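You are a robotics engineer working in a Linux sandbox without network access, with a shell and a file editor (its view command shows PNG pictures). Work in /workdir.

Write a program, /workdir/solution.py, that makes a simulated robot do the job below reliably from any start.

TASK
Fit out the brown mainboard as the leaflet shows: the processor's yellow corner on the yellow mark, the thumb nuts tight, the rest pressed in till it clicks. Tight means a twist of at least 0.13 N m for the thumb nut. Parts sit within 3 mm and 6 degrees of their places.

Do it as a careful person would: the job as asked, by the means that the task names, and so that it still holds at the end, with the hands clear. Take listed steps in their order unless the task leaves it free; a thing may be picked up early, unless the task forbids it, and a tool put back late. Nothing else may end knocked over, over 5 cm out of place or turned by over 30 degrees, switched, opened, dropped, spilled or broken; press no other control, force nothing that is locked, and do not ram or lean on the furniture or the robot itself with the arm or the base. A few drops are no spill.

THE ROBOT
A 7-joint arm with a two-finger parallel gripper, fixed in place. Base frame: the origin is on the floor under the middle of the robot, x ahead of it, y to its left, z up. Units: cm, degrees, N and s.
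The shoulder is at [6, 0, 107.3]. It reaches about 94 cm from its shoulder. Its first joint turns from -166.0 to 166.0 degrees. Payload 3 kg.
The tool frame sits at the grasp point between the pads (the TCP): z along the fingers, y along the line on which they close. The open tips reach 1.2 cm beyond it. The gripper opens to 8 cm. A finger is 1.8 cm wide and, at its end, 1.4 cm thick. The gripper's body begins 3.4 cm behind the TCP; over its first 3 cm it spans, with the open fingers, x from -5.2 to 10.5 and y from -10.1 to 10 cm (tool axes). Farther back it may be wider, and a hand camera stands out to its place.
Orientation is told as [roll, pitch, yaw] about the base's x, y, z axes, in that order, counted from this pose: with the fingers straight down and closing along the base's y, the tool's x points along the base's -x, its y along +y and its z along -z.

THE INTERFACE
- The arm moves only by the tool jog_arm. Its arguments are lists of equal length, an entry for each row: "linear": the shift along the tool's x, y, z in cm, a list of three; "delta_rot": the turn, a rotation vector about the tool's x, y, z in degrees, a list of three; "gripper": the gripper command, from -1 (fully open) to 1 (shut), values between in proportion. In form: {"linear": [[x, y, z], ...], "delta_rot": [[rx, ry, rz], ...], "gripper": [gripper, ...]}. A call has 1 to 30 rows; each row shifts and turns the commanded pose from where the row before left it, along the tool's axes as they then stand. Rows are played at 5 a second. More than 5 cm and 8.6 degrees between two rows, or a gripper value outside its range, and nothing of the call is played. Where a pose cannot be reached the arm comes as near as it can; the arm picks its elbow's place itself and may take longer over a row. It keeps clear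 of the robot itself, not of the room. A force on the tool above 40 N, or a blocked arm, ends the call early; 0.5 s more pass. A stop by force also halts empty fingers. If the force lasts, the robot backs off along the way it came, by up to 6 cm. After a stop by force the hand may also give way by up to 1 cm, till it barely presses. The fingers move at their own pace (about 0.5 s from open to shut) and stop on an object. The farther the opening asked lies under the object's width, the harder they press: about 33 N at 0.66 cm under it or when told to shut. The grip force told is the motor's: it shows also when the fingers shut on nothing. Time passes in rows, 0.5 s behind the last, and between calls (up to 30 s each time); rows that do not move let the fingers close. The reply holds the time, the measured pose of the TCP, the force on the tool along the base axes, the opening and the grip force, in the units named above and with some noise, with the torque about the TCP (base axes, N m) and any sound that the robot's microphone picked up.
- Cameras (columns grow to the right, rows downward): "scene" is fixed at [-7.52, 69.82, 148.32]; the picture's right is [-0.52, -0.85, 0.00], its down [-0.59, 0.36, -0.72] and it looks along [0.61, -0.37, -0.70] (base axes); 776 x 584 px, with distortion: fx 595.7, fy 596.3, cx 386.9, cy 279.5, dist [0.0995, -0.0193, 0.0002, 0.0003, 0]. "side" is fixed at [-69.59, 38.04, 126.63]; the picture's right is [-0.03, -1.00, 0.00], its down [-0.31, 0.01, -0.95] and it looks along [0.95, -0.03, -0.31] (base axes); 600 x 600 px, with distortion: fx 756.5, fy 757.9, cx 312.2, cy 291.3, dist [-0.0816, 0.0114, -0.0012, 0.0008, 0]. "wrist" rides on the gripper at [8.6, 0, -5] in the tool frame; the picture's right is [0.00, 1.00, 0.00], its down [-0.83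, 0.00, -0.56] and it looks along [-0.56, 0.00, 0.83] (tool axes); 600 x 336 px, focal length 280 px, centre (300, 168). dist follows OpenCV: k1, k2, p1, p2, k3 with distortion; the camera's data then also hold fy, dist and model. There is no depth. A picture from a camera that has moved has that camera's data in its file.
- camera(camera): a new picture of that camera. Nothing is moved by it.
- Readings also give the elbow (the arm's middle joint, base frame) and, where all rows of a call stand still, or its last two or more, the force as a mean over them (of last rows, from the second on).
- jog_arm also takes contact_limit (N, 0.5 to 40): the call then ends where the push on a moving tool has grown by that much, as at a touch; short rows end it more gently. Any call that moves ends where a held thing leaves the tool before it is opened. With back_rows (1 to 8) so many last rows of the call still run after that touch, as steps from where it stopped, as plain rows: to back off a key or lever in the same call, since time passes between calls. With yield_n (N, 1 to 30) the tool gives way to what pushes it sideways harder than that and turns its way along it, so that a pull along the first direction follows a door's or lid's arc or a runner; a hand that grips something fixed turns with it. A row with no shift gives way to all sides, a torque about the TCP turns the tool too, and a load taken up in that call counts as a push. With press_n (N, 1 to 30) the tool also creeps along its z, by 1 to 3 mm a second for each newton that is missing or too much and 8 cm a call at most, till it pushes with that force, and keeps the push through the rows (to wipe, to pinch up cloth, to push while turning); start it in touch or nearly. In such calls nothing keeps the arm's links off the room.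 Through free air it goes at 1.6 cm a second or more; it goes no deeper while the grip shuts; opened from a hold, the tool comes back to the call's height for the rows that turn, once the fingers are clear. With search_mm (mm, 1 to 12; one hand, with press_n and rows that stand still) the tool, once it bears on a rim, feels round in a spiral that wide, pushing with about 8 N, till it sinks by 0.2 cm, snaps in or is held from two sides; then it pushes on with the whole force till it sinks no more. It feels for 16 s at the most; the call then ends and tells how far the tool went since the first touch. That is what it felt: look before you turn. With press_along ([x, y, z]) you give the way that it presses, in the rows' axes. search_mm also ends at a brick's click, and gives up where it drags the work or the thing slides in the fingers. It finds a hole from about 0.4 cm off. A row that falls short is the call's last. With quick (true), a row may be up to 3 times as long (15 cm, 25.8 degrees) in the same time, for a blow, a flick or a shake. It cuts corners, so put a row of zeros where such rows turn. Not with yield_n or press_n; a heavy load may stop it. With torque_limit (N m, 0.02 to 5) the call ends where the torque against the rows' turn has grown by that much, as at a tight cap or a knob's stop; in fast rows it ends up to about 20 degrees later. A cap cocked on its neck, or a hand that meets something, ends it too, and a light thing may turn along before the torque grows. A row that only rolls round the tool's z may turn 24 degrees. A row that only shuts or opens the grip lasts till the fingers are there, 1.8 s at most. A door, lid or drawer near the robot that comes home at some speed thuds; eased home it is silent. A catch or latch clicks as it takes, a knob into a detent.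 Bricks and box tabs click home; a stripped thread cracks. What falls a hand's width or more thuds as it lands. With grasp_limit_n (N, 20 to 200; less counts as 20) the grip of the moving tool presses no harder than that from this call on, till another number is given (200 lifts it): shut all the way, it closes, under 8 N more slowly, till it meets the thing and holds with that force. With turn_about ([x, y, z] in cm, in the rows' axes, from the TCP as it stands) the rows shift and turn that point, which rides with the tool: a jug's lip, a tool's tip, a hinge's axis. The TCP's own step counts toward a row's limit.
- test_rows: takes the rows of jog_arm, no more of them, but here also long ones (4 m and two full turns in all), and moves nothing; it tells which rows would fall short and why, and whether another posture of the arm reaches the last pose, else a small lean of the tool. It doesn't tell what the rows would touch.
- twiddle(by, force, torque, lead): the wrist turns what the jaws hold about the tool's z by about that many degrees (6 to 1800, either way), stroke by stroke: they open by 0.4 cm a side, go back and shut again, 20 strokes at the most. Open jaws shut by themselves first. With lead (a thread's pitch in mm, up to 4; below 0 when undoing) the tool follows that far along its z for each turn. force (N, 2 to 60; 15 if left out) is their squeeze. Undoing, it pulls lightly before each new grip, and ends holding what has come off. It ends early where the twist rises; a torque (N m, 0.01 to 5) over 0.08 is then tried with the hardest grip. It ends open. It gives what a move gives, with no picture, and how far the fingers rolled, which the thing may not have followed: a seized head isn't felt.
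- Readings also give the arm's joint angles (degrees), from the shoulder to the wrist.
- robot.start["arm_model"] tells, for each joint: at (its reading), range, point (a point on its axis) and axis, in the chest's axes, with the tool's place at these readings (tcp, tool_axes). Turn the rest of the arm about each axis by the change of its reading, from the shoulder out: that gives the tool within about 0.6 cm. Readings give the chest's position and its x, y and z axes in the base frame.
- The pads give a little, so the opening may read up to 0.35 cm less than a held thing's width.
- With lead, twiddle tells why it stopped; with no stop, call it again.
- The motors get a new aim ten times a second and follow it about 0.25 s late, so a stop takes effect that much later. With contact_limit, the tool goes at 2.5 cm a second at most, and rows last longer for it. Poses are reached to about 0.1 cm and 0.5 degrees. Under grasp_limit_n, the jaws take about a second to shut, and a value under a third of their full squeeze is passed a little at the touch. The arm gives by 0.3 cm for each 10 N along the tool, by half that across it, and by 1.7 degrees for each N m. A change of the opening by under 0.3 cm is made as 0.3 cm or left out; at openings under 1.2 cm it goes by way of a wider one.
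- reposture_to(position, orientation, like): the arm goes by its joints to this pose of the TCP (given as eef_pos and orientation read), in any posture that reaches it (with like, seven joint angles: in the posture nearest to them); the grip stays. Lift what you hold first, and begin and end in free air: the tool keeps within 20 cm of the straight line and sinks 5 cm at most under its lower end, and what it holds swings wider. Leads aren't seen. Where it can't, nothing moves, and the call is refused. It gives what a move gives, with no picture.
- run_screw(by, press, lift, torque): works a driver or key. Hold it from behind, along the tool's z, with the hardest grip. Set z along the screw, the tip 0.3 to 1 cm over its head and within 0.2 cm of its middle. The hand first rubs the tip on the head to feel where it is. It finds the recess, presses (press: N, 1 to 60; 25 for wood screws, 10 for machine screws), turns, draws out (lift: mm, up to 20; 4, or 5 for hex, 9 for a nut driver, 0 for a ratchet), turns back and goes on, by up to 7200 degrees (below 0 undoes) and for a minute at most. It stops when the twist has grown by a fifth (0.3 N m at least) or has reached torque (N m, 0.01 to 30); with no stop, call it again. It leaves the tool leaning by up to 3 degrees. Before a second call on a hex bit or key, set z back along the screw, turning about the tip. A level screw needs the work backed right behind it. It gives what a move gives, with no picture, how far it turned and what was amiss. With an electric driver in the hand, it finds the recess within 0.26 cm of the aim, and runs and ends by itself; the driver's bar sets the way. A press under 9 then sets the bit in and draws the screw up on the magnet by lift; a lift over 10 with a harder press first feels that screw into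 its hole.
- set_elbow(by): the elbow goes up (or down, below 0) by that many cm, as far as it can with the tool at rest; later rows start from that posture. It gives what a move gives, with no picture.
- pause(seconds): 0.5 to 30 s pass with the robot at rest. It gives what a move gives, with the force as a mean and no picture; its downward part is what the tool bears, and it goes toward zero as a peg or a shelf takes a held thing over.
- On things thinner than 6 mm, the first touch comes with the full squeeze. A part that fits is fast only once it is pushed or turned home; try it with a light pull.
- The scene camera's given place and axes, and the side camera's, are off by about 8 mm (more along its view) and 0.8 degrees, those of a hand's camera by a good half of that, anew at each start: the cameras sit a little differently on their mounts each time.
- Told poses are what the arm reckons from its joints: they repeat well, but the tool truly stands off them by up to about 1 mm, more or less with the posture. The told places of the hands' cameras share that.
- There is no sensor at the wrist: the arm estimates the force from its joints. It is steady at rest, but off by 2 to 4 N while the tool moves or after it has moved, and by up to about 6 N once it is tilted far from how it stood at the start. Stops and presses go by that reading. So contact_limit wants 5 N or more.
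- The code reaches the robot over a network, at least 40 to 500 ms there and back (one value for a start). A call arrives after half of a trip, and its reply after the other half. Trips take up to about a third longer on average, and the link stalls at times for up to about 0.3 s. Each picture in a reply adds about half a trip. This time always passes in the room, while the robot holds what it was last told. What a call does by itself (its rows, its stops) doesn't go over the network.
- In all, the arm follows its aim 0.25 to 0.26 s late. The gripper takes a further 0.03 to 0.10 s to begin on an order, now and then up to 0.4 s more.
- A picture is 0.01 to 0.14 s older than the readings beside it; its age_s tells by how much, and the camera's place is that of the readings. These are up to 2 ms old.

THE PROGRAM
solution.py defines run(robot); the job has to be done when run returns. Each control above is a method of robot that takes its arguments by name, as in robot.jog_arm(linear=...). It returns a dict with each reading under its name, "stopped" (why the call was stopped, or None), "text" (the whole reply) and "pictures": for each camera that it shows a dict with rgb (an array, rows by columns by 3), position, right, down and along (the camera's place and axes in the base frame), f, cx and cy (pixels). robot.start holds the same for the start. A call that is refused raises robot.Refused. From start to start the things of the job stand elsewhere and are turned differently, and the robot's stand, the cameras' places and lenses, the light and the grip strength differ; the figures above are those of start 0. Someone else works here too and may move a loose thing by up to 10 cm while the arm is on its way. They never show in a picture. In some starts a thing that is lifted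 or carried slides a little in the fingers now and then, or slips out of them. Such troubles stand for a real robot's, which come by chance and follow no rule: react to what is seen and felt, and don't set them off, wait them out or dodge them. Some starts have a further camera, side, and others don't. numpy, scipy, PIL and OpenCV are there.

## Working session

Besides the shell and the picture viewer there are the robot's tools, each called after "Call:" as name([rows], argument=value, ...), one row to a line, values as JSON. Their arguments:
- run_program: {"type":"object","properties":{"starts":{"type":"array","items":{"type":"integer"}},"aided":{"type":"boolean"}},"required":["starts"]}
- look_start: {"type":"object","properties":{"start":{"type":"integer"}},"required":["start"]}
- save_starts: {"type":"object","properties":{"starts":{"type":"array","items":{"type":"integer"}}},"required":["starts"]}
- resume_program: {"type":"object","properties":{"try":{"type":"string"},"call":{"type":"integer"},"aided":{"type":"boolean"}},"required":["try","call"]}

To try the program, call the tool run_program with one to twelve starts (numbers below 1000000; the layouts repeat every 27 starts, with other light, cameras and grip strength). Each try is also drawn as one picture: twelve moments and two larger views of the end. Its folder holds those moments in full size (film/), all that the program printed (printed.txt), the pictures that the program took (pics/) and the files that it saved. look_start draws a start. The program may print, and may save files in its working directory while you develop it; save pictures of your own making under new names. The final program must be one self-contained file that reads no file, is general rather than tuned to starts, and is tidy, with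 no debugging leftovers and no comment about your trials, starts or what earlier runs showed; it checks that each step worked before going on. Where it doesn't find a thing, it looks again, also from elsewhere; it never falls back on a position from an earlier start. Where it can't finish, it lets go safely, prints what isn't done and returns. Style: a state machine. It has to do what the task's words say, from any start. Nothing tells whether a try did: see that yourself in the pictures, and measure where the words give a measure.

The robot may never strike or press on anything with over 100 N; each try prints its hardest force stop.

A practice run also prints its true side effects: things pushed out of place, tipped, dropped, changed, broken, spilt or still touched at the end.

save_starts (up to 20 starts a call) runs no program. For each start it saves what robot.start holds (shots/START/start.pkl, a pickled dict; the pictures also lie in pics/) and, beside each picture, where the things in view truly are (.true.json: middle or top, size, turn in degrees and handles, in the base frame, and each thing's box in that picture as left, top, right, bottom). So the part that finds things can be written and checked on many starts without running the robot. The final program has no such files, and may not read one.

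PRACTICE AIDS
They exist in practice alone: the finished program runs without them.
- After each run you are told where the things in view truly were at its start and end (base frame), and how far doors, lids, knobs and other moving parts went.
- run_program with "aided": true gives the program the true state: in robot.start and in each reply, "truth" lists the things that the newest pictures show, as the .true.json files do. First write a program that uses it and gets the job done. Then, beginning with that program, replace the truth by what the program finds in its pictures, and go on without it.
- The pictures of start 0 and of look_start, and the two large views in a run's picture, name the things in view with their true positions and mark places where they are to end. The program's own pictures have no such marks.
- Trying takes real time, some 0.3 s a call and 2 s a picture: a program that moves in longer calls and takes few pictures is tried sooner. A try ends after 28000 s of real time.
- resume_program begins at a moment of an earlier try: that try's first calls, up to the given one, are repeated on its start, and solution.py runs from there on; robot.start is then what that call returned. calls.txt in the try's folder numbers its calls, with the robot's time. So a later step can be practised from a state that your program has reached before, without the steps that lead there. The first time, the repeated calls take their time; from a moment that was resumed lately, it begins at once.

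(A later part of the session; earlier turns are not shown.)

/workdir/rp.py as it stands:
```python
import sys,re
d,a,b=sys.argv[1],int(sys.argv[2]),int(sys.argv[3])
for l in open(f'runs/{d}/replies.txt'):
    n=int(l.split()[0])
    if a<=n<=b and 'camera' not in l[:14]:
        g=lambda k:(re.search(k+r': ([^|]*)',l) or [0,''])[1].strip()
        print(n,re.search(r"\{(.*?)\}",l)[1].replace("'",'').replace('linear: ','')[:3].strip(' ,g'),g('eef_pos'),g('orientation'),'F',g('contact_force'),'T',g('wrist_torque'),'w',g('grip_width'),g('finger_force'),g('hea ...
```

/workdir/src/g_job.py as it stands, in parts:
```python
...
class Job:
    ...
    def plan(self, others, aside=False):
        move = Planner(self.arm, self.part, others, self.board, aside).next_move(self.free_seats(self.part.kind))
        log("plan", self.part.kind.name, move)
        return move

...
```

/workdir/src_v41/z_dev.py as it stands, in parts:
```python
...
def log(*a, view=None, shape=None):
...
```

Call:
run_program(starts=[80,81,82,83,84,85,86,87,88,89,90,91])

```text
start 80: the program ran to its end; ended at 1222 s after 480 calls; force stops 0; side effects: none; picture: runs/045_start80/film.png
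truly, at the start (base frame, cm): processor middle [56.6, 19.1, 74.4], turned -45.0 degrees; finned cooler middle [65.8, 23.3, 75.0], turned -45.0 degrees; thumb nut middle [69.5, 34.0, 75.3], turned 139.0 degrees; thumb nut middle [56.6, 11.4, 75.3], turned -142.0 degrees; thumb nut middle [61.2, 9.9, 75.3], turned 16.0 degrees; thumb nut middle [70.4, 0.5, 75.3], turned 132.0 degrees; orange fan middle [70.1, 11.0, 74.1], turned -110.0 degrees; memory stick middle [77.6, 24.6, 75.2], turned -45.0 degrees; memory stick middle [80.5, 27.4, 75.2], turned -45.0 degrees; graphics card middle [31.8, 47.9, 74.2], turned -95.0 degrees; network card middle [22.6, 65.7, 74.1], turned 97.0 degrees; blue drive middle [34.6, 71.3, 74.0], turned 28.0 degrees; square heat sink middle [17.6, 57.8, 74.1], turned -31.0 degrees; narrow heat sink middle [38.6, 61.9, 74.4], turned -163.0 degrees; coin cell middle [27.2, 47.7, 74.4], turned -45.0 degrees; brown mainboard middle [50.6, 38.5, 75.7], turned -45.0 degrees
truly, at the end (base frame, cm): processor middle [55.6, 36.4, 75.5], turned -46.0 degrees; finned cooler middle [55.6, 36.4, 77.3], turned -45.0 degrees; thumb nut middle [55.6, 30.8, 78.1], turned 115.0 degrees; thumb nut middle [50.1, 36.4, 78.1], turned -102.0 degrees; thumb nut middle [61.1, 36.3, 78.1], turned -23.0 degrees; thumb nut middle [55.7, 41.9, 78.1], turned 160.0 degrees; orange fan middle [55.6, 36.4, 79.0], turned -135.0 degrees; memory stick middle [47.6, 29.6, 76.8], turned -45.0 degrees; memory stick middle [49.3, 31.3, 76.8], turned -45.0 degrees; graphics card middle [48.4, 45.0, 78.4], turned -45.0 degrees; network card middle [47.9, 51.8, 77.8], turned -45.0 degrees; blue drive middle [51.0, 42.2, 75.6], turned -45.0 degrees; square heat sink middle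 [39.3, 39.6, 75.7], turned -46.0 degrees; narrow heat sink middle [59.8, 32.1, 76.0], turned 135.0 degrees; coin cell middle [41.9, 36.1, 76.0], turned -46.0 degrees; mainboard leaflet middle [66.5, 62.4, 85.7], turned -45.0 degrees
The board is fitted out.
real 2202 setbacks [('blue drive', 1), ('graphics card', 1)]

start 81: the program ran to its end; ended at 1143 s after 536 calls; force stops 1, the hardest at 40 N; side effects: none; picture: runs/045_start81/film.png
truly, at the start (base frame, cm): processor middle [67.2, 15.6, 74.4], turned -45.0 degrees; finned cooler middle [77.0, 22.4, 75.0], turned -43.0 degrees; thumb nut middle [68.2, 9.1, 75.3], turned 65.0 degrees; thumb nut middle [73.4, 2.5, 75.3], turned -101.0 degrees; thumb nut middle [86.5, 14.6, 75.3], turned -43.0 degrees; thumb nut middle [80.3, 1.7, 75.3], turned -45.0 degrees; orange fan middle [82.2, 7.8, 74.1], turned -127.0 degrees; memory stick middle [88.2, 21.1, 75.2], turned -45.0 degrees; memory stick middle [91.1, 23.9, 75.2], turned -45.0 degrees; graphics card middle [47.4, 49.9, 76.8], turned -45.0 degrees; network card middle [29.9, 54.2, 74.1], turned 143.0 degrees; blue drive middle [51.8, 62.6, 74.0], turned -136.0 degrees; square heat sink middle [38.7, 57.3, 74.1], turned 46.0 degrees; narrow heat sink middle [33.3, 67.2, 72.7], turned 130.0 degrees; coin cell middle [37.8, 44.2, 74.4], turned -45.0 degrees
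truly, at the end (base frame, cm): processor middle [66.3, 32.9, 75.5], turned -45.0 degrees; finned cooler middle [66.4, 32.9, 77.3], turned -46.0 degrees; thumb nut middle [60.8, 33.0, 78.1], turned 38.0 degrees; thumb nut middle [71.9, 32.9, 78.1], turned -133.0 degrees; thumb nut middle [66.4, 38.4, 78.1], turned -35.0 degrees; thumb nut middle [66.3, 27.4, 78.1], turned -40.0 degrees; orange fan middle [66.4, 32.9, 79.0], turned -135.0 degrees; memory stick middle [58.2, 26.1, 76.9], turned -45.0 degrees; memory stick middle [60.1, 27.9, 76.8], turned -45.0 degrees; graphics card middle [59.1, 41.6, 78.4], turned -45.0 degrees; network card middle [58.6, 48.4, 77.8], turned -45.0 degrees; blue drive middle [61.7, 38.7, 75.6], turned -45.0 degrees; square heat sink middle [50.0, 36.1, 75.7], turned 135.0 degrees; narrow heat sink middle [70.6, 28.7, 76.0], turned -46.0 degrees; coin cell middle [52.6, 32.6, 75.9], turned -45.0 degrees; mainboard leaflet middle [77.8, 58.1, 85.7], turned -45.0 degrees
The board is fitted out.
real 2212 setbacks [('square heat sink', 1), ('narrow heat sink', 1), ('memory stick', 1)]

start 82: the program ran to its end; ended at 1207 s after 503 calls; force stops 0; side effects: none; picture: runs/045_start82/film.png
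truly, at the start (base frame, cm): processor middle [63.6, 12.0, 74.4], turned -45.0 degrees; finned cooler middle [72.8, 16.3, 75.0], turned -45.0 degrees; thumb nut middle [68.0, 4.6, 75.3], turned -54.0 degrees; thumb nut middle [82.0, 28.0, 75.3], turned -102.0 degrees; thumb nut middle [71.3, -0.3, 75.3], turned -165.0 degrees; thumb nut middle [80.0, -3.1, 75.3], turned -55.0 degrees; orange fan middle [80.9, 6.4, 74.1], turned -18.0 degrees; memory stick middle [84.7, 17.6, 75.2], turned -45.0 degrees; memory stick middle [87.5, 20.4, 75.2], turned -45.0 degrees; graphics card middle [49.3, 52.0, 75.6], turned -33.0 degrees; network card middle [40.1, 65.3, 74.1], turned 163.0 degrees; blue drive middle [24.0, 54.2, 74.0], turned -130.0 degrees; square heat sink middle [27.8, 57.4, 74.1], turned -122.0 degrees; narrow heat sink middle [47.7, 56.4, 74.4], turned 169.0 degrees; coin cell middle [34.3, 40.7, 74.4], turned -45.0 degrees; brown mainboard middle [57.6, 31.5, 75.7], turned -45.0 degrees
truly, at the end (base frame, cm): processor middle [62.6, 29.4, 75.5], turned -45.0 degrees; finned cooler middle [62.7, 29.5, 77.3], turned -45.0 degrees; thumb nut middle [57.1, 29.5, 78.1], turned -80.0 degrees; thumb nut middle [62.6, 23.9, 78.1], turned -82.0 degrees; thumb nut middle [68.2, 29.4, 78.1], turned 174.0 degrees; thumb nut middle [62.7, 34.9, 78.1], turned -36.0 degrees; orange fan middle [62.7, 29.5, 79.0], turned -45.0 degrees; memory stick middle [56.4, 24.4, 76.8], turned -45.0 degrees; memory stick middle [54.6, 22.6, 76.8], turned -45.0 degrees; graphics card middle [55.4, 38.1, 78.4], turned -45.0 degrees; network card middle [54.9, 44.9, 77.8], turned -45.0 degrees; blue drive middle [58.0, 35.3, 75.6], turned -46.0 degrees; square heat sink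 middle [46.3, 32.7, 75.7], turned -46.0 degrees; narrow heat sink middle [66.9, 25.1, 76.0], turned 135.0 degrees; coin cell middle [48.9, 29.1, 76.0], turned -45.0 degrees; mainboard leaflet middle [73.1, 55.8, 85.7], turned -46.0 degrees
The board is fitted out.
real 2255 setbacks [('narrow heat sink', 1)]

start 83: the program ran to its end; ended at 1043 s after 452 calls; force stops 0; side effects: none; picture: runs/045_start83/film.png
truly, at the start (base frame, cm): processor middle [53.0, 15.6, 74.4], turned -45.0 degrees; finned cooler middle [62.2, 19.8, 75.0], turned -45.0 degrees; thumb nut middle [54.0, 8.0, 75.3], turned 165.0 degrees; thumb nut middle [65.8, 26.4, 75.3], turned -114.0 degrees; thumb nut middle [62.2, 0.8, 75.3], turned 16.0 degrees; thumb nut middle [76.5, 9.3, 75.3], turned 110.0 degrees; orange fan middle [67.2, 10.5, 74.1], turned -167.0 degrees; memory stick middle [74.1, 21.1, 75.2], turned -45.0 degrees; memory stick middle [76.9, 23.9, 75.2], turned -45.0 degrees; graphics card middle [33.3, 49.9, 76.8], turned -45.0 degrees; network card middle [25.6, 49.5, 74.1], turned -48.0 degrees; blue drive middle [32.9, 67.0, 74.0], turned 9.0 degrees; square heat sink middle [16.5, 60.7, 74.1], turned -100.0 degrees; narrow heat sink middle [19.0, 67.8, 72.7], turned 103.0 degrees; coin cell middle [23.7, 44.2, 74.4], turned -45.0 degrees; brown mainboard middle [47.0, 35.0, 75.7], turned -45.0 degrees
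truly, at the end (base frame, cm): processor middle [52.1, 32.8, 75.5], turned -46.0 degrees; finned cooler middle [52.1, 32.8, 77.3], turned -46.0 degrees; thumb nut middle [46.6, 32.8, 78.1], turned -149.0 degrees; thumb nut middle [52.2, 38.3, 78.1], turned -118.0 degrees; thumb nut middle [57.6, 32.7, 78.1], turned -8.0 degrees; thumb nut middle [52.0, 27.2, 78.1], turned 105.0 degrees; orange fan middle [52.1, 32.8, 79.0], turned -136.0 degrees; memory stick middle [44.0, 26.0, 76.8], turned -46.0 degrees; memory stick middle [45.8, 27.7, 76.8], turned -46.0 degrees; graphics card middle [44.9, 41.5, 78.4], turned -45.0 degrees; network card middle [44.5, 48.3, 77.8], turned -46.0 degrees; blue drive middle [47.5, 38.6, 75.6], turned -46.0 degrees; square heat sink middle [35.7, 36.1, 75.7], turned -46.0 degrees; narrow heat sink middle [56.3, 28.5, 76.0], turned 134.0 degrees; coin cell middle [38.4, 32.5, 75.9], turned -45.0 degrees; mainboard leaflet middle [63.0, 58.5, 85.7], turned -46.0 degrees
The board is fitted out.
real 2043 setbacks [('narrow heat sink', 1)]

start 84: the program ran to its end; ended at 1050 s after 445 calls; force stops 0; side effects: none; picture: runs/045_start84/film.png
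truly, at the start (base frame, cm): processor middle [53.0, 22.6, 74.4], turned -45.0 degrees; finned cooler middle [62.2, 26.9, 75.0], turned -45.0 degrees; thumb nut middle [60.6, 8.7, 75.3], turned 53.0 degrees; thumb nut middle [44.3, 23.8, 75.3], turned 172.0 degrees; thumb nut middle [67.0, 14.8, 75.3], turned -126.0 degrees; thumb nut middle [84.8, 23.8, 75.3], turned 97.0 degrees; orange fan middle [70.2, 21.3, 74.1], turned -45.0 degrees; memory stick middle [74.1, 28.1, 75.2], turned -45.0 degrees; memory stick middle [76.9, 31.0, 75.2], turned -45.0 degrees; graphics card middle [33.3, 57.0, 76.8], turned -45.0 degrees; network card middle [35.1, 69.9, 74.1], turned -148.0 degrees; blue drive middle [11.5, 61.2, 74.0], turned 42.0 degrees; square heat sink middle [26.1, 67.0, 74.1], turned 24.0 degrees; narrow heat sink middle [21.8, 57.9, 74.4], turned -62.0 degrees; coin cell middle [23.7, 51.3, 74.4], turned -45.0 degrees; laptop battery middle [79.2, -4.2, 72.8], turned -44.0 degrees
truly, at the end (base frame, cm): processor middle [52.1, 39.9, 75.5], turned -46.0 degrees; finned cooler middle [52.0, 39.9, 77.3], turned -46.0 degrees; thumb nut middle [57.6, 39.9, 78.1], turned 13.0 degrees; thumb nut middle [46.6, 40.0, 78.1], turned -133.0 degrees; thumb nut middle [52.1, 34.4, 78.1], turned -125.0 degrees; thumb nut middle [52.2, 45.4, 78.1], turned 118.0 degrees; orange fan middle [52.0, 39.9, 79.0], turned -46.0 degrees; memory stick middle [44.1, 33.2, 76.8], turned -46.0 degrees; memory stick middle [45.9, 34.9, 76.8], turned -46.0 degrees; graphics card middle [44.9, 48.6, 78.4], turned -45.0 degrees; network card middle [44.4, 55.4, 77.8], turned -45.0 degrees; blue drive middle [47.5, 45.8, 75.6], turned -45.0 degrees; square heat sink middle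 [35.7, 43.2, 75.7], turned -45.0 degrees; narrow heat sink middle [56.3, 35.6, 76.0], turned 134.0 degrees; coin cell middle [38.4, 39.6, 76.0], turned -45.0 degrees; mainboard leaflet middle [63.7, 65.0, 85.7], turned -45.0 degrees
The board is fitted out.
real 2038 setbacks []

start 85: the program ran to its end; ended at 971 s after 439 calls; force stops 0; side effects: none; picture: runs/045_start85/film.png
truly, at the start (base frame, cm): processor middle [56.6, 12.0, 74.4], turned -45.0 degrees; finned cooler middle [65.8, 16.3, 75.0], turned -45.0 degrees; thumb nut middle [55.7, 5.3, 75.3], turned 57.0 degrees; thumb nut middle [76.1, 15.2, 75.3], turned -140.0 degrees; thumb nut middle [64.1, 4.8, 75.3], turned 147.0 degrees; thumb nut middle [60.2, 0.2, 75.3], turned 47.0 degrees; orange fan middle [72.5, 5.3, 74.1], turned -142.0 degrees; memory stick middle [77.6, 17.6, 75.2], turned -45.0 degrees; memory stick middle [80.5, 20.4, 75.2], turned -45.0 degrees; graphics card middle [36.8, 46.4, 76.8], turned -45.0 degrees; network card middle [20.7, 57.4, 74.1], turned -44.0 degrees; blue drive middle [15.7, 51.1, 74.0], turned 21.0 degrees; square heat sink middle [37.9, 55.7, 74.1], turned 138.0 degrees; narrow heat sink middle [34.8, 63.2, 74.4], turned -5.0 degrees; coin cell middle [27.2, 40.7, 74.4], turned -45.0 degrees; brown mainboard middle [50.5, 31.5, 75.7], turned -45.0 degrees
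truly, at the end (base frame, cm): processor middle [55.6, 29.4, 75.5], turned -45.0 degrees; finned cooler middle [55.6, 29.4, 77.3], turned -46.0 degrees; thumb nut middle [50.1, 29.4, 78.1], turned 6.0 degrees; thumb nut middle [55.6, 23.8, 78.1], turned -141.0 degrees; thumb nut middle [55.7, 34.9, 78.1], turned 147.0 degrees; thumb nut middle [61.1, 29.3, 78.1], turned 18.0 degrees; orange fan middle [55.6, 29.4, 79.0], turned -136.0 degrees; memory stick middle [47.6, 22.6, 76.8], turned -45.0 degrees; memory stick middle [49.4, 24.3, 76.8], turned -45.0 degrees; graphics card middle [48.4, 38.0, 78.4], turned -45.0 degrees; network card middle [47.9, 44.8, 77.8], turned -45.0 degrees; blue drive middle [51.0, 35.2, 75.6], turned -45.0 degrees; square heat sink middle [39.2, 32.6, 75.7], turned 135.0 degrees; narrow heat sink middle [59.8, 25.1, 76.0], turned -46.0 degrees; coin cell middle [41.9, 29.0, 76.0], turned -45.0 degrees; brown mainboard middle [50.5, 31.4, 75.7], turned -45.0 degrees
The board is fitted out.
real 1954 setbacks [('orange fan', 1)]

start 86: the program ran to its end; ended at 931 s after 426 calls; force stops 1, the hardest at 40 N; side effects: none; picture: runs/045_start86/film.png
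truly, at the start (base frame, cm): processor middle [56.6, 19.1, 74.4], turned -45.0 degrees; finned cooler middle [65.8, 23.4, 75.0], turned -45.0 degrees; thumb nut middle [65.3, 6.5, 75.3], turned 176.0 degrees; thumb nut middle [70.1, 35.9, 75.3], turned -14.0 degrees; thumb nut middle [78.9, 18.3, 75.3], turned 41.0 degrees; thumb nut middle [52.7, 13.8, 73.9], turned 155.0 degrees; orange fan middle [72.5, 15.7, 74.1], turned -101.0 degrees; memory stick middle [77.6, 24.6, 75.2], turned -45.0 degrees; memory stick middle [80.5, 27.5, 75.2], turned -45.0 degrees; graphics card middle [36.8, 53.5, 76.8], turned -45.0 degrees; network card middle [33.7, 58.7, 76.2], turned -45.0 degrees; blue drive middle [28.3, 59.6, 74.0], turned -53.0 degrees; square heat sink middle [20.6, 51.1, 74.1], turned -130.0 degrees; narrow heat sink middle [28.3, 72.9, 74.4], turned -81.0 degrees; coin cell middle [27.2, 47.7, 74.4], turned -45.0 degrees; brown mainboard middle [50.5, 38.6, 75.7], turned -45.0 degrees
truly, at the end (base frame, cm): processor middle [55.6, 36.4, 75.5], turned -46.0 degrees; finned cooler middle [55.7, 36.4, 77.3], turned -46.0 degrees; thumb nut middle [61.2, 36.3, 78.1], turned 146.0 degrees; thumb nut middle [55.7, 41.9, 78.1], turned -11.0 degrees; thumb nut middle [55.6, 30.9, 78.1], turned 24.0 degrees; thumb nut middle [50.2, 36.4, 78.1], turned -170.0 degrees; orange fan middle [55.7, 36.4, 79.0], turned -136.0 degrees; memory stick middle [47.5, 29.5, 76.8], turned -46.0 degrees; memory stick middle [49.4, 31.4, 76.8], turned -46.0 degrees; graphics card middle [48.5, 45.1, 78.4], turned -45.0 degrees; network card middle [48.0, 51.9, 77.8], turned -45.0 degrees; blue drive middle [51.1, 42.2, 75.6], turned -45.0 degrees; square heat sink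 middle [39.3, 39.6, 75.7], turned -45.0 degrees; narrow heat sink middle [59.9, 32.1, 76.0], turned 134.0 degrees; coin cell middle [42.0, 36.1, 76.0], turned -46.0 degrees; brown mainboard middle [50.6, 38.4, 75.7], turned -46.0 degrees
The board is fitted out.
real 1918 setbacks []

start 87: the program ran to its end; ended at 1125 s after 500 calls; force stops 0; side effects: none; picture: runs/045_start87/film.png
truly, at the start (base frame, cm): processor middle [60.1, 8.5, 74.4], turned -45.0 degrees; finned cooler middle [69.3, 12.8, 75.0], turned -45.0 degrees; thumb nut middle [64.3, 3.6, 75.3], turned -45.0 degrees; thumb nut middle [74.4, 21.7, 75.3], turned 73.0 degrees; thumb nut middle [64.8, -3.7, 75.3], turned 104.0 degrees; thumb nut middle [90.1, 15.2, 75.3], turned -55.0 degrees; orange fan middle [77.8, 4.3, 74.1], turned -45.0 degrees; memory stick middle [81.2, 14.0, 75.2], turned -45.0 degrees; memory stick middle [84.0, 16.9, 75.2], turned -45.0 degrees; graphics card middle [40.3, 42.9, 76.8], turned -45.0 degrees; network card middle [30.2, 57.4, 74.1], turned -142.0 degrees; blue drive middle [42.0, 57.7, 74.0], turned 62.0 degrees; square heat sink middle [26.4, 46.2, 74.1], turned -174.0 degrees; narrow heat sink middle [31.2, 50.1, 74.4], turned 61.0 degrees; coin cell middle [30.7, 37.1, 74.4], turned -45.0 degrees; brown mainboard middle [54.1, 28.0, 75.7], turned -45.0 degrees
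truly, at the end (base frame, cm): processor middle [59.1, 25.7, 75.5], turned -46.0 degrees; finned cooler middle [59.1, 25.8, 77.3], turned -46.0 degrees; thumb nut middle [53.6, 25.8, 78.1], turned -68.0 degrees; thumb nut middle [59.1, 20.2, 78.1], turned 48.0 degrees; thumb nut middle [64.7, 25.7, 78.1], turned 78.0 degrees; thumb nut middle [59.2, 31.3, 78.1], turned -13.0 degrees; orange fan middle [59.1, 25.8, 79.0], turned -45.0 degrees; memory stick middle [51.0, 18.9, 76.9], turned -45.0 degrees; memory stick middle [52.9, 20.7, 76.8], turned -46.0 degrees; graphics card middle [52.0, 34.4, 78.4], turned -45.0 degrees; network card middle [48.6, 42.3, 76.0], turned 159.0 degrees; blue drive middle [54.5, 31.6, 75.6], turned -46.0 degrees; square heat sink middle [42.8, 29.0, 75.7], turned 134.0 degrees; narrow heat sink middle [63.4, 21.5, 76.0], turned -46.0 degrees; coin cell middle [45.4, 25.5, 76.0], turned -46.0 degrees; brown mainboard middle [54.1, 27.8, 75.7], turned -46.0 degrees
Not done: network card
real 2260 setbacks [('network card', 8)]

start 88: the program ran to its end; ended at 1156 s after 516 calls; force stops 0; side effects: none; picture: runs/045_start88/film.png
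truly, at the start (base frame, cm): processor middle [63.6, 19.1, 74.4], turned -45.0 degrees; finned cooler middle [72.8, 23.3, 75.0], turned -45.0 degrees; thumb nut middle [75.0, 5.1, 75.3], turned 92.0 degrees; thumb nut middle [69.6, 6.8, 75.3], turned -59.0 degrees; thumb nut middle [74.0, 12.0, 75.3], turned 103.0 degrees; thumb nut middle [52.1, 22.8, 75.3], turned -99.0 degrees; orange fan middle [81.6, 18.0, 74.1], turned 64.0 degrees; memory stick middle [84.7, 24.6, 75.2], turned -45.0 degrees; memory stick middle [87.5, 27.4, 75.2], turned -45.0 degrees; graphics card middle [46.0, 57.6, 75.4], turned 135.0 degrees; network card middle [23.0, 59.1, 74.1], turned -53.0 degrees; blue drive middle [33.0, 69.5, 74.0], turned 138.0 degrees; square heat sink middle [26.6, 63.9, 74.1], turned 139.0 degrees; narrow heat sink middle [39.2, 74.9, 74.4], turned 55.0 degrees; coin cell middle [34.3, 47.7, 74.4], turned -45.0 degrees; brown mainboard middle [57.6, 38.5, 75.7], turned -45.0 degrees
truly, at the end (base frame, cm): processor middle [62.7, 36.4, 75.5], turned -45.0 degrees; finned cooler middle [62.7, 36.5, 77.3], turned -45.0 degrees; thumb nut middle [62.7, 30.9, 78.1], turned 99.0 degrees; thumb nut middle [68.3, 36.4, 78.1], turned -93.0 degrees; thumb nut middle [62.8, 42.0, 78.1], turned 102.0 degrees; thumb nut middle [57.2, 36.5, 78.1], turned -75.0 degrees; orange fan middle [62.7, 36.5, 79.0], turned 45.0 degrees; memory stick middle [56.4, 31.4, 76.8], turned -45.0 degrees; memory stick middle [54.6, 29.5, 76.9], turned -45.0 degrees; graphics card middle [55.5, 45.1, 78.4], turned -46.0 degrees; network card middle [55.0, 51.9, 77.8], turned -45.0 degrees; blue drive middle [58.1, 42.3, 75.6], turned -45.0 degrees; square heat sink middle [46.3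, 39.7, 75.7], turned 135.0 degrees; narrow heat sink middle [67.0, 32.2, 76.0], turned 134.0 degrees; coin cell middle [49.0, 36.1, 76.1], turned -45.0 degrees; mainboard leaflet middle [72.8, 61.5, 85.7], turned -45.0 degrees
The board is fitted out.
real 2233 setbacks [('thumb nut', 1), ('graphics card', 1)]

start 89: the program ran to its end; ended at 1099 s after 469 calls; force stops 1, the hardest at 40 N; side effects: none; picture: runs/045_start89/film.png
truly, at the start (base frame, cm): processor middle [53.0, 15.6, 74.4], turned -45.0 degrees; finned cooler middle [62.2, 19.8, 75.0], turned -45.0 degrees; thumb nut middle [66.8, 5.5, 75.3], turned -150.0 degrees; thumb nut middle [68.2, 30.5, 75.3], turned -93.0 degrees; thumb nut middle [57.3, 5.2, 75.3], turned -20.0 degrees; thumb nut middle [65.2, -2.7, 75.3], turned 23.0 degrees; orange fan middle [72.3, 13.1, 74.1], turned 134.0 degrees; memory stick middle [74.1, 21.1, 75.2], turned -45.0 degrees; memory stick middle [76.9, 23.9, 75.2], turned -45.0 degrees; graphics card middle [33.3, 49.9, 76.8], turned -45.0 degrees; network card middle [16.7, 57.4, 74.1], turned -36.0 degrees; blue drive middle [12.9, 51.5, 74.0], turned -58.0 degrees; square heat sink middle [32.1, 63.4, 74.1], turned 157.0 degrees; narrow heat sink middle [27.6, 69.9, 74.4], turned -19.0 degrees; coin cell middle [23.7, 44.2, 74.4], turned -45.0 degrees; brown mainboard middle [47.0, 35.0, 75.7], turned -45.0 degrees
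truly, at the end (base frame, cm): processor middle [52.1, 32.8, 75.5], turned -45.0 degrees; finned cooler middle [52.1, 32.8, 77.3], turned -46.0 degrees; thumb nut middle [52.1, 38.4, 78.1], turned -134.0 degrees; thumb nut middle [52.1, 27.3, 78.1], turned -124.0 degrees; thumb nut middle [46.6, 32.9, 78.1], turned 37.0 degrees; thumb nut middle [57.6, 32.8, 78.1], turned 0.0 degrees; orange fan middle [52.1, 32.8, 79.0], turned 135.0 degrees; memory stick middle [44.1, 26.0, 76.8], turned -45.0 degrees; memory stick middle [45.8, 27.8, 76.8], turned -45.0 degrees; graphics card middle [44.9, 41.5, 78.4], turned -45.0 degrees; network card middle [44.3, 48.3, 77.8], turned -45.0 degrees; blue drive middle [47.5, 38.7, 75.6], turned -46.0 degrees; square heat sink middle [35.7, 36.1, 75.7], turned 135.0 degrees; narrow heat sink middle [56.3, 28.6, 76.0], turned -46.0 degrees; coin cell middle [38.4, 32.5, 76.1], turned -45.0 degrees; brown mainboard middle [47.0, 34.9, 75.7], turned -45.0 degrees
truly, parts that move: near controller right stick turns from -22 (shut) to 22 (open) degrees: -0 at the start, -0 to -0 on the way, -0 at the end
The board is fitted out.
real 2102 setbacks [('finned cooler', 1), ('network card', 1)]

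start 90: the program ran to its end; ended at 999 s after 437 calls; force stops 0; side effects: none; picture: runs/045_start90/film.png
truly, at the start (base frame, cm): processor middle [56.6, 19.1, 74.4], turned -45.0 degrees; finned cooler middle [65.8, 23.3, 75.0], turned -45.0 degrees; thumb nut middle [52.4, 16.5, 75.3], turned -47.0 degrees; thumb nut middle [61.0, 9.7, 75.3], turned 23.0 degrees; thumb nut middle [67.5, 31.9, 75.3], turned 141.0 degrees; thumb nut middle [81.2, 13.1, 75.3], turned 82.0 degrees; orange fan middle [71.3, 14.6, 74.1], turned 55.0 degrees; memory stick middle [77.6, 24.6, 75.2], turned -45.0 degrees; memory stick middle [80.5, 27.4, 75.2], turned -45.0 degrees; graphics card middle [36.8, 53.5, 76.8], turned -45.0 degrees; network card middle [41.2, 65.5, 74.1], turned -12.0 degrees; blue drive middle [23.6, 61.0, 74.0], turned -126.0 degrees; square heat sink middle [24.5, 51.9, 74.1], turned 103.0 degrees; narrow heat sink middle [16.5, 58.8, 74.4], turned 172.0 degrees; coin cell middle [27.2, 47.7, 74.4], turned -45.0 degrees; brown mainboard middle [50.6, 38.5, 75.7], turned -45.0 degrees
truly, at the end (base frame, cm): processor middle [55.7, 36.3, 75.5], turned -45.0 degrees; finned cooler middle [55.8, 36.4, 77.3], turned -45.0 degrees; thumb nut middle [61.2, 36.3, 78.1], turned -12.0 degrees; thumb nut middle [50.2, 36.4, 78.1], turned -10.0 degrees; thumb nut middle [55.7, 41.9, 78.1], turned 135.0 degrees; thumb nut middle [55.7, 30.8, 78.1], turned 85.0 degrees; orange fan middle [55.8, 36.4, 79.0], turned 45.0 degrees; memory stick middle [47.7, 29.6, 76.8], turned -45.0 degrees; memory stick middle [49.5, 31.3, 76.8], turned -45.0 degrees; graphics card middle [48.5, 45.0, 78.4], turned -45.0 degrees; network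 card middle [48.0, 51.8, 77.8], turned -45.0 degrees; blue drive middle [51.1, 42.2, 75.6], turned -45.0 degrees; square heat sink middle [39.3, 39.6, 75.7], turned 135.0 degrees; narrow heat sink middle [59.9, 32.1, 76.0], turned 135.0 degrees; coin cell middle [42.0, 36.0, 76.0], turned -45.0 degrees; brown mainboard middle [50.6, 38.4, 75.7], turned -45.0 degrees
The board is fitted out.
real 2018 setbacks []

start 91: the program ran to its end; ended at 1049 s after 474 calls; force stops 1, the hardest at 40 N; side effects: none; picture: runs/045_start91/film.png
truly, at the start (base frame, cm): processor middle [42.4, 33.3, 74.4], turned -45.0 degrees; finned cooler middle [51.6, 37.5, 75.0], turned -45.0 degrees; thumb nut middle [61.1, 49.8, 75.3], turned -82.0 degrees; thumb nut middle [64.5, 47.1, 75.3], turned -143.0 degrees; thumb nut middle [56.0, 46.4, 75.3], turned 51.0 degrees; thumb nut middle [65.9, 29.2, 75.3], turned 63.0 degrees; orange fan middle [56.9, 28.4, 74.1], turned -128.0 degrees; memory stick middle [63.5, 38.8, 75.2], turned -45.0 degrees; memory stick middle [66.3, 41.6, 75.2], turned -45.0 degrees; graphics card middle [22.7, 67.6, 76.8], turned -45.0 degrees; network card middle [5.9, 77.5, 74.1], turned -54.0 degrees; blue drive middle [16.2, 75.7, 74.0], turned -131.0 degrees; square heat sink middle [7.1, 68.2, 74.1], turned -148.0 degrees; narrow heat sink middle [12.9, 70.4, 74.4], turned 62.0 degrees; coin cell middle [13.1, 61.9, 74.4], turned -45.0 degrees; brown mainboard middle [36.4, 52.7, 75.7], turned -45.0 degrees
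truly, at the end (base frame, cm): processor middle [41.5, 50.6, 75.5], turned -46.0 degrees; finned cooler middle [41.5, 50.6, 77.3], turned -46.0 degrees; thumb nut middle [41.5, 45.1, 78.1], turned -100.0 degrees; thumb nut middle [41.6, 56.1, 78.1], turned -119.0 degrees; thumb nut middle [36.0, 50.6, 78.1], turned 75.0 degrees; thumb nut middle [47.1, 50.5, 78.1], turned 105.0 degrees; orange fan middle [41.5, 50.6, 79.0], turned -45.0 degrees; memory stick middle [33.5, 43.8, 76.8], turned -45.0 degrees; memory stick middle [35.3, 45.6, 76.8], turned -45.0 degrees; graphics card middle [34.4, 59.3, 78.4], turned -45.0 degrees; network card middle [33.9, 66.1, 77.8], turned -45.0 degrees; blue drive middle [36.9, 56.4, 75.6], turned -45.0 degrees; square heat sink middle [25.2, 53.9, 75.7], turned 134.0 degrees; narrow heat sink middle [45.8, 46.3, 76.0], turned -46.0 degrees; coin cell middle [27.8, 50.3, 76.0], turned -45.0 degrees; brown mainboard middle [36.5, 52.6, 75.7], turned -46.0 degrees
The board is fitted out.
real 2105 setbacks []
```

```bash
cd /workdir; grep -n "network" runs/045_start87/log.txt | head -3 | cut -c1-200; awk '$1>=405' runs/045_start87/log.txt | cut -c1-210 | head -90
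```

```text
14:27 t56 #9 sight [sup 0.76 col 0.26 m 1.78 flat  at [-37.7   4.   -0.9] up [-1.  0.  0.]] network card
21:27 t56  == choose network card
281:417 t929  plan network card cost 13.5 skew (0, 0) w 5.0 at [-0.71  0.45  0.55] lean 0 yaw 82 -> spot [-37.    3.   -0.8] lean 0 yaw 30
405 t915  lowered [-0.04  0.02  0.5 ]r[ 0.2 -0.  -0.2] [-1.2   0.21  1.1 ] False
413 t924  pushed [-0.03 -0.03 -0.11]r[-0.  -0.1 -0.3] [-0.35 -5.73 17.2 ] True
413 t924  == release graphics card
417 t929  == choose graphics card
417 t929  plan network card cost 13.5 skew (0, 0) w 5.0 at [-0.71  0.45  0.55] lean 0 yaw 82 -> spot [-37.    3.   -0.8] lean 0 yaw 30
417 t929  == approach network card
419 t941 #79 hover [sup 0.71 col 0.48 m 1.83 flat  at [-37.7   4.   -0.9] up [-1.  0.  0.]] d [0.03 0.   0.  ]r[0.  0.1 0.2]
419 t941  hover2 [sup 0.75 col 0.31 m 2.06 flat  at [-37.7   4.   -0.9] up [-1. -0.  0.]] d [ 0.    0.   -0.01]r[0.1 0.2 0.2]
419 t941  == take network card
424 t951  shut 4.89 5.01 [-0.56 -0.85  1.5 ] [0.01 0.05 0.01]r[ 0.1  0.  -0.1]
424 t951  == lift network card
425 t954  !! stopped in row 10: the held thing left the tool; the commanded pose is now the measured one
425 t954  lifted [ 0.04 -0.07 -0.05]r[ 0. -0.  0.] [-0.64 -0.35  0.9 ] 0.00
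425 t954  == dropped network card
425 t954  == search network card
432 t969 #80 sight [sup 0.83 col 0.34 m 2.04 flat  at [-37.6   4.3  -0.9] up [-1.  0.  0.]] network card
436 t978 #81 sight [sup 0.77 col 0.34 m 2.07 flat  at [-37.5   4.3  -0.8] up [-1.  0.  0.]] network card
436 t978  == choose network card
436 t978  plan network card cost 13.5 skew (0, 0) w 5.0 at [-0.71  0.45  0.55] lean 0 yaw 83 -> spot [-37.    5.   -0.8] lean 0 yaw 30
436 t978  == approach network card
438 t991 #82 hover [sup 0.70 col 0.46 m 1.80 flat  at [-37.5   4.2  -0.8] up [-1.  0.  0.]] d [ 0.01 -0.02  0.  ]r[ 0.   0.  -0.1]
438 t991  hover2 [sup 0.76 col 0.36 m 2.13 flat  at [-37.5   4.3  -0.8] up [-1.  0.  0.]] d [ 0.01 -0.01 -0.  ]r[-0.   0.1 -0. ]
438 t991  == take network card
442 t1001  shut 4.91 5.01 [-0.42 -0.28  2.3 ] [-0.03  0.04  0.02]r[0.3 0.3 0.4]
442 t1001  == lift network card
443 t1003  lifted [ 0.06 -0.06  0.01]r[-0.  0.  0.] [-0.42 -0.71  1.2 ] 4.91
443 t1003  == carry network card
445 t1006 #83 in hand [sup 0.63 n 233 at [-36.99   5.02   0.62]] d [ 0.01 -0.01  0.01]r[-0.1 -0.  -0. ] 4.91
445 t1006  == set_down network card
449 t1011  lowered [-0.06  0.02  0.03]r[-0.   0.1  0.1] [-0.71 -0.28  1.1 ] True
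452 t1014  == choose network card
452 t1014  plan network card cost 7.6 skew (0, 0) w 5.0 at [-0.92  0.45  0.82] lean 30 yaw -150 -> seat [-11.3   7.5   2.8] lean 60 yaw 90
452 t1014  == approach network card
454 t1022 #84 hover [sup 0.69 col 0.07 m 1.36 flat  at [-37.    5.   -0.8] up [-1. -0.  0.]] d [0.03 0.04 0.02]r[ 0.  -0.  -0.1]
454 t1022  hover2 [sup 0.69 col 0.35 m 1.91 flat  at [-37.    5.   -0.9] up [-1. -0.  0.]] d [0.02 0.   0.01]r[ 0.1 -0.1 -0.2]
454 t1022  == take network card
458 t1030  shut 4.89 5.01 [ 0.92 -1.34  1.2 ] [ 0.09 -0.03 -0.03]r[-0.5  0.1  0.2]
458 t1030  == lift network card
459 t1033  lifted [-0.01  0.    0.06]r[0. 0. 0.] [-0.07 -1.63  0.1 ] 4.89
459 t1033  == carry network card
461 t1038 #85 in hand [sup 0.58 n 202 at [-11.29   7.44   5.07]] d [-0.02  0.02 -0.  ]r[-0.  -0.   0.3] 4.89
461 t1038 #86 board [sup 0.83 n 434 at [ 0.09 -0.12 -0.05]] d [-0.07  0.05 -0.05]r[ 0.  -0.  -0.2] 0.83 0.83
461 t1038  == insert network card
466 t1045  lowered [-0.12 -0.01  0.67]r[ 0.1  0.  -0.1] [ 1.27 -0.28  2.7 ] False
483 t1063  pushed [-0.77 -0.18 -1.37]r[ 0.2 -0.7  0.3] [-1.62 -1.49 15.4 ] False
483 t1063  == release network card
488 t1068 #87 board [sup 0.68 n 311 at [ 0.23 -0.13 -0.05]] d [ 0.06  0.04 -0.05]r[ 0.  -0.  -0.1] 0.68 0.70
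488 t1068 #88 sits [sup 0.16 n 310 at [-11.33   7.58   2.79]] d [-0.13  0.06 -0.01]r[-0.2 -0.2  0.9]
488 t1068  == search network card
495 t1084 #89 sight [sup 0.76 col 0.38 m 1.60 FREE  at [-14.    6.4   0.9] up [-0.   0.1 -1. ]] network card
499 t1093 #90 sight [sup 0.76 col 0.40 m 1.83 FREE  at [-14.    6.4   1. ] up [-0.   0.1 -1. ]] network card
499 t1093  == choose network card
499 t1093  plan network card NONE
499 t1093  == make_room network card
499 t1093  == choose network card
499 t1093  plan network card NONE
499 t1093  == make_room network card
499 t1093  == choose network card
499 t1093  plan network card NONE
499 t1093  == make_room network card
499 t1093  == choose network card
499 t1093  plan network card NONE
499 t1093  == make_room network card
499 t1093  == choose network card
499 t1093  plan network card NONE
499 t1093  == make_room network card
499 t1093  == choose network card
499 t1093  plan network card NONE
499 t1093  == give_up network card
```

```bash
cd /workdir && python rp.py 045_start87 461 488 | cut -c1-200; python t37.py 045_start87 461 488 495 499 2>&1 | tail -2; cat t37.py
```

```text
462 2 [51.05, 42.24, 80.44] [-0.4, 60.1, 133.3] F [0.8, 1.4, 2.7] T [0.14, 0.38, -0.08] w 4.89 45.1  
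463 2 [51.21, 42.18, 80.04] [0.3, 60.5, 133.8] F [0.8, 0.5, 1.3] T [0.05, 0.31, -0.05] w 4.89 44.8  
464 2 [51.13, 42.25, 79.79] [0.5, 59.8, 134.0] F [0.2, 1.3, 2.4] T [0.09, 0.32, -0.12] w 4.89 45.0  
465 3 [51.15, 42.24, 79.49] [-0.4, 60.1, 133.3] F [0.5, 0.3, 3.0] T [0.22, 0.46, 0.01] w 4.89 45.2  
466 7 [51.04, 42.3, 79.4] [-0.2, 60.1, 133.4] F [0.7, -1.1, 2.7] T [0.16, 0.42, 0.0] w 4.89 45.3  the force on the tool changed by as much
467 2 [51.13, 42.22, 79.41] [-0.3, 60.2, 133.3] F [1.1, -0.1, 4.6] T [0.12, 0.47, -0.06] w 4.89 45.1  
468 2 [51.1, 42.27, 79.36] [-0.4, 60.3, 133.2] F [0.1, 0.4, 9.7] T [0.1, 0.34, -0.05] w 4.89 44.9  
469 2 [51.08, 42.3, 79.34] [-0.4, 60.5, 133.2] F [-1.0, -0.4, 14.0] T [-0.01, 0.3, -0.09] w 4.89 45.2  
470 2 [51.07, 42.33, 79.3] [-0.3, 61.0, 133.5] F [-2.8, -1.1, 21.4] T [-0.3, 0.12, -0.24] w 4.89 44.9  
471 2 [51.06, 42.34, 79.29] [-0.3, 61.1, 133.5] F [-3.6, -1.7, 23.5] T [-0.36, 0.14, -0.24] w 4.89 44.7  
472 2 [50.99, 42.39, 79.24] [-0.6, 61.2, 133.4] F [-2.9, 0.5, 27.1] T [-0.25, 0.16, -0.14] w 4.89 44.7  
473 2 [50.91, 42.49, 79.17] [-0.6, 61.1, 133.3] F [-5.2, 0.3, 27.4] T [-0.33, 0.16, -0.23] w 4.89 45.0  
474 2 [50.85, 42.58, 79.12] [-0.7, 61.1, 133.3] F [-4.5, 1.4, 27.3] T [-0.28, 0.2, -0.21] w 4.89 45.3  
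475 2 [50.8, 42.63, 79.08] [-0.8, 61.1, 133.3] F [-4.2, 2.7, 27.3] T [-0.23, 0.15, -0.13] w 4.89 44.8  
476 2 [50.7, 42.71, 78.97] [-0.9, 61.0, 133.3] F [-4.1, 4.7, 27.2] T [-0.22, 0.09, -0.11] w 4.89 44.6  
477 2 [50.54, 42.86, 78.85] [-0.9, 60.9, 133.4] F [-5.0, 5.1, 25.9] T [-0.17, 0.15, -0.09] w 4.89 45.0  
478 2 [50.52, 42.93, 78.77] [-0.7, 61.0, 133.4] F [-6.0, 4.5, 27.0] T [-0.21, 0.2, -0.2] w 4.89 45.2  
479 2 [50.4, 43.01, 78.64] [-0.8, 61.0, 133.5] F [-5.3, 5.8, 26.4] T [-0.21, 0.28, -0.19] w 4.89 44.9  
480 2 [50.34, 43.08, 78.52] [-0.7, 60.9, 133.5] F [-5.6, 6.8, 24.7] T [-0.27, 0.26, -0.16] w 4.89 44.5  
481 2 [50.53, 42.53, 77.49] [-0.2, 60.4, 133.8] F [1.3, -0.7, 5.7] T [0.11, 0.42, 0.0] w 4.89 45.5  
482 2 [50.5, 42.6, 77.42] [-0.2, 60.6, 133.7] F [-1.1, -0.1, 11.4] T [0.07, 0.3, -0.16] w 4.89 44.9  
483 2 [50.45, 42.65, 77.34] [-0.3, 60.8, 133.7] F [-2.2, 0.1, 15.4] T [-0.1, 0.17, -0.04] w 4.89 44.9  
484 2 [50.47, 42.62, 77.39] [-0.2, 60.4, 133.8] F [-0.1, 1.7, 7.9] T [-0.03, 0.3, 0.01] w 4.89 44.5  
485 2 [50.47, 42.55, 77.43] [-0.2, 60.3, 133.8] F [0.9, 1.5, 3.8] T [0.0, 0.31, -0.06] w 4.89 44.8  
486 2 [50.47, 42.55, 77.43] [-0.2, 60.2, 133.8] F [1.6, 0.7, 1.5] T [-0.02, 0.35, -0.15] w 5.61 0.2  
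487 4 [48.08, 45.03, 79.42] [-0.1, 60.2, 133.8] F [0.4, 2.7, 3.8] T [0.16, 0.45, -0.26] w 5.61 0.0  
from dbg import *
d=sys.argv[1]; V=views_of('runs/'+d)
ims=[]
for c in sys.argv[2:]:
    v=V[int(c)]; im=(255*np.clip(v.image/200,0,1)**.7).astype(np.uint8)[:,:,::-1].copy(); cv2.putText(im,c,(4,16),0,.55,(0,255,255),1,cv2.LINE_AA); ims.append(im)
sheet(ims,3)
```

View /workdir/view/m.jpg

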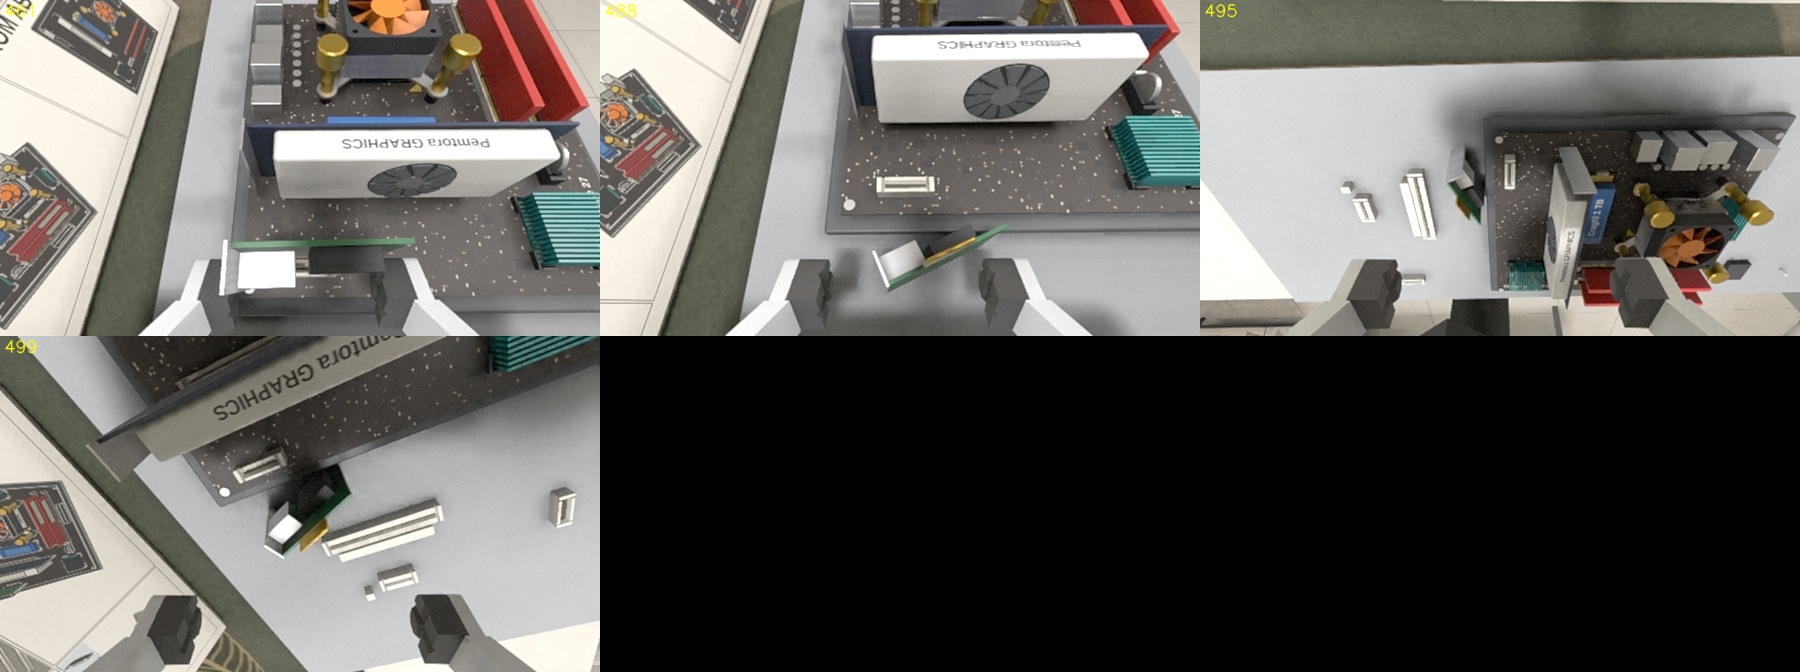

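```bash
cd /workdir && cat > t58.py <<'EOF'
import glob,re,sys
name=sys.argv[1]
for d in sorted(glob.glob('runs/034_*')+glob.glob('runs/045_*')+glob.glob('runs/017_*')+glob.glob('runs/04[6-9]_*')):
    L=open(d+'/log.txt').read().split('\n'); plan=''
    for i,l in enumerate(L):
        if 'plan '+name in l and 'NONE' not in l: plan=re.sub(r'.* w ([\d.]+) at (\[.*?\]).*-> \w+ \[.*\] ',r'w\1 \2 ',l)
        if '== insert '+name in l:
            out=[]
            for m in L[i+1:]:
                if '==' in m: break
                q=re.match(r'(\d+) t\d+ +(\w+) .*?(\[[^\]]*\])r\[[^\]]*\] (\[[^\]]*\]) ?(\w*)',m)
                if q: out.append(f"{q[1]} {q[2][:3]} {' '.join(q[3].split())} {q[5][:1]}")
            print(d[5:8],d[14:],' '.join(plan.split()),'|',' | '.join(out))
EOF
python t58.py "network card"
```

```text
017 31 w5.0 [-1.02 0.45 0.55] lean 60 yaw 90 | 401 low [0.02 0.09 0.01] F | 403 pus [ 0.01 0.05 -0.09] T
017 33 w5.0 [-0.92 0.45 0.82] lean 60 yaw 90 | 402 low [ 0. -0.01 -0.15] F | 403 pus [ 0. 0.04 -0.24] T
017 35 w5.0 [-0.92 0.45 0.82] lean 60 yaw 90 | 417 low [-0.02 0.1 -0.02] F | 420 pus [ 0. 0.05 -0.15] T
017 37 w1.0 [ 0.27 -0.8 2.08] lean 30 yaw 0 | 453 low [ 0. -0.06 0.11] F | 457 pus [ 0.02 -0.1 0.02] T
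017 38 w5.0 [-1.01 0.45 1.83] lean 60 yaw 90 | 440 low [-0.02 0.01 0. ] F | 444 pus [ 0.01 0.03 -0.12] T
017 46 w5.0 [-1.01 0.45 0.23] lean 60 yaw 90 | 385 low [-0. 0.03 -0.01] F | 388 pus [ 0.01 0.05 -0.11] T
017 48 w5.0 [-0.97 0.45 0.34] lean 52 yaw 90 | 438 low [-0.03 0.05 -0.13] F | 440 pus [ 0. 0.01 -0.16] T
017 72 w5.0 [-1.01 0.45 0.23] lean 60 yaw 90 | 452 low [0.01 0.04 0.01] F | 455 pus [ 0.02 -0. -0.09] T
034 54 w5.0 [-1.02 0.45 0.55] lean 60 yaw 89 | 608 low [-0.05 -0. -0.02] F | 612 pus [-0.02 -0. -0.12] T
034 55 w5.0 [-1.02 0.45 0.55] lean 60 yaw 90 | 496 low [-0.03 0.07 -0.07] F | 499 pus [ 0.03 0.06 -0.14] T
034 58 w5.0 [-1.02 0.45 0.55] lean 60 yaw 90 | 428 low [-0.01 0.05 0.01] F | 433 pus [ 0.04 0.01 -0.08] T
034 62 w5.0 [-0.92 0.45 0.82] lean 60 yaw 90 | 419 low [ 0.01 0.04 -0.03] F | 420 pus [ 0.03 0.01 -0.07] T
034 63 w5.0 [-1.02 0.45 0.55] lean 60 yaw 90 | 440 low [-0.04 0.03 -0.07] F | 441 pus [ 0.03 0.02 -0.14] T
034 64 w1.0 [ 0.27 -0.8 2.08] lean 30 yaw -0 | 476 low [-0.04 0. -0.03] F | 477 pus [-0.02 -0.02 -0.1 ] T
034 70 w5.0 [-1.11 0.45 -0.04] lean 60 yaw 90 | 444 low [-0.04 0.01 -0.06] F | 445 pus [-0.02 0.02 -0.1 ] T
034 74 w5.0 [-1.02 0.45 0.55] lean 60 yaw 90 | 533 low [-0.03 -0.04 0.07] F | 537 pus [ 0.04 -0. -0.05] T
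034 78 w5.0 [-1.02 0.45 0.55] lean 60 yaw 90 | 643 low [ 0.01 -0. -0.01] F | 647 pus [ 0.02 -0. -0.16] T
034 79 w5.0 [-0.92 0.45 0.82] lean 60 yaw 90 | 542 low [0.03 0.06 0.02] F | 545 pus [-0. 0.02 -0.08] T
045 80 w5.0 [-1.02 0.45 0.55] lean 60 yaw 90 | 471 low [ 0. 0.08 -0.04] F | 475 pus [ 0.05 0.07 -0.13] T
045 81 w5.0 [-1.02 0.45 0.55] lean 60 yaw 90 | 527 low [-0.02 0.03 0.04] F | 531 pus [-0.01 0.01 -0.04] T
045 82 w5.0 [-1.02 0.45 0.55] lean 60 yaw 90 | 496 low [-0.03 0.07 -0.07] F | 499 pus [-0. 0.03 -0.12] T
045 83 w5.0 [-1. 0.45 1.18] lean 60 yaw 89 | 444 low [0.01 0.03 0.03] F | 448 pus [-0.02 0.02 -0.08] T
045 84 w5.0 [-0.91 0.45 0.49] lean 60 yaw 90 | 440 low [-0. 0.05 -0.06] F | 441 pus [-0.01 0.02 -0.11] T
045 85 w5.0 [-1.02 0.45 0.55] lean 60 yaw 90 | 433 low [-0.01 0.09 0. ] F | 435 pus [ 0.03 0.07 -0.12] T
045 86 w1.0 [ 0.27 -0.59 1.43] lean 0 yaw -0 | 418 low [-0.02 -0.02 0.02] F | 422 pus [ 0.01 0.01 -0.12] T
045 87 w5.0 [-0.92 0.45 0.82] lean 60 yaw 90 | 466 low [-0.12 -0.01 0.67] F | 483 pus [-0.77 -0.18 -1.37] F
045 88 w5.0 [-1.02 0.45 0.55] lean 60 yaw 90 | 511 low [-0.03 0.06 -0.09] F | 512 pus [ 0. 0.03 -0.14] T
045 89 w5.0 [-0.92 0.45 0.82] lean 60 yaw 90 | 461 low [ 0. -0.04 0.01] F | 465 pus [-0. -0.02 -0.1 ] T
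045 90 w5.0 [-1.02 0.45 0.55] lean 60 yaw 90 | 429 low [-0.04 0.06 -0.03] F | 432 pus [ 0.04 0.04 -0.13] T
045 91 w1.0 [ 0.27 -0.8 2.08] lean 30 yaw 0 | 466 low [-0.03 0.01 0.02] F | 469 pus [-0.03 -0.06 -0.09] T
```

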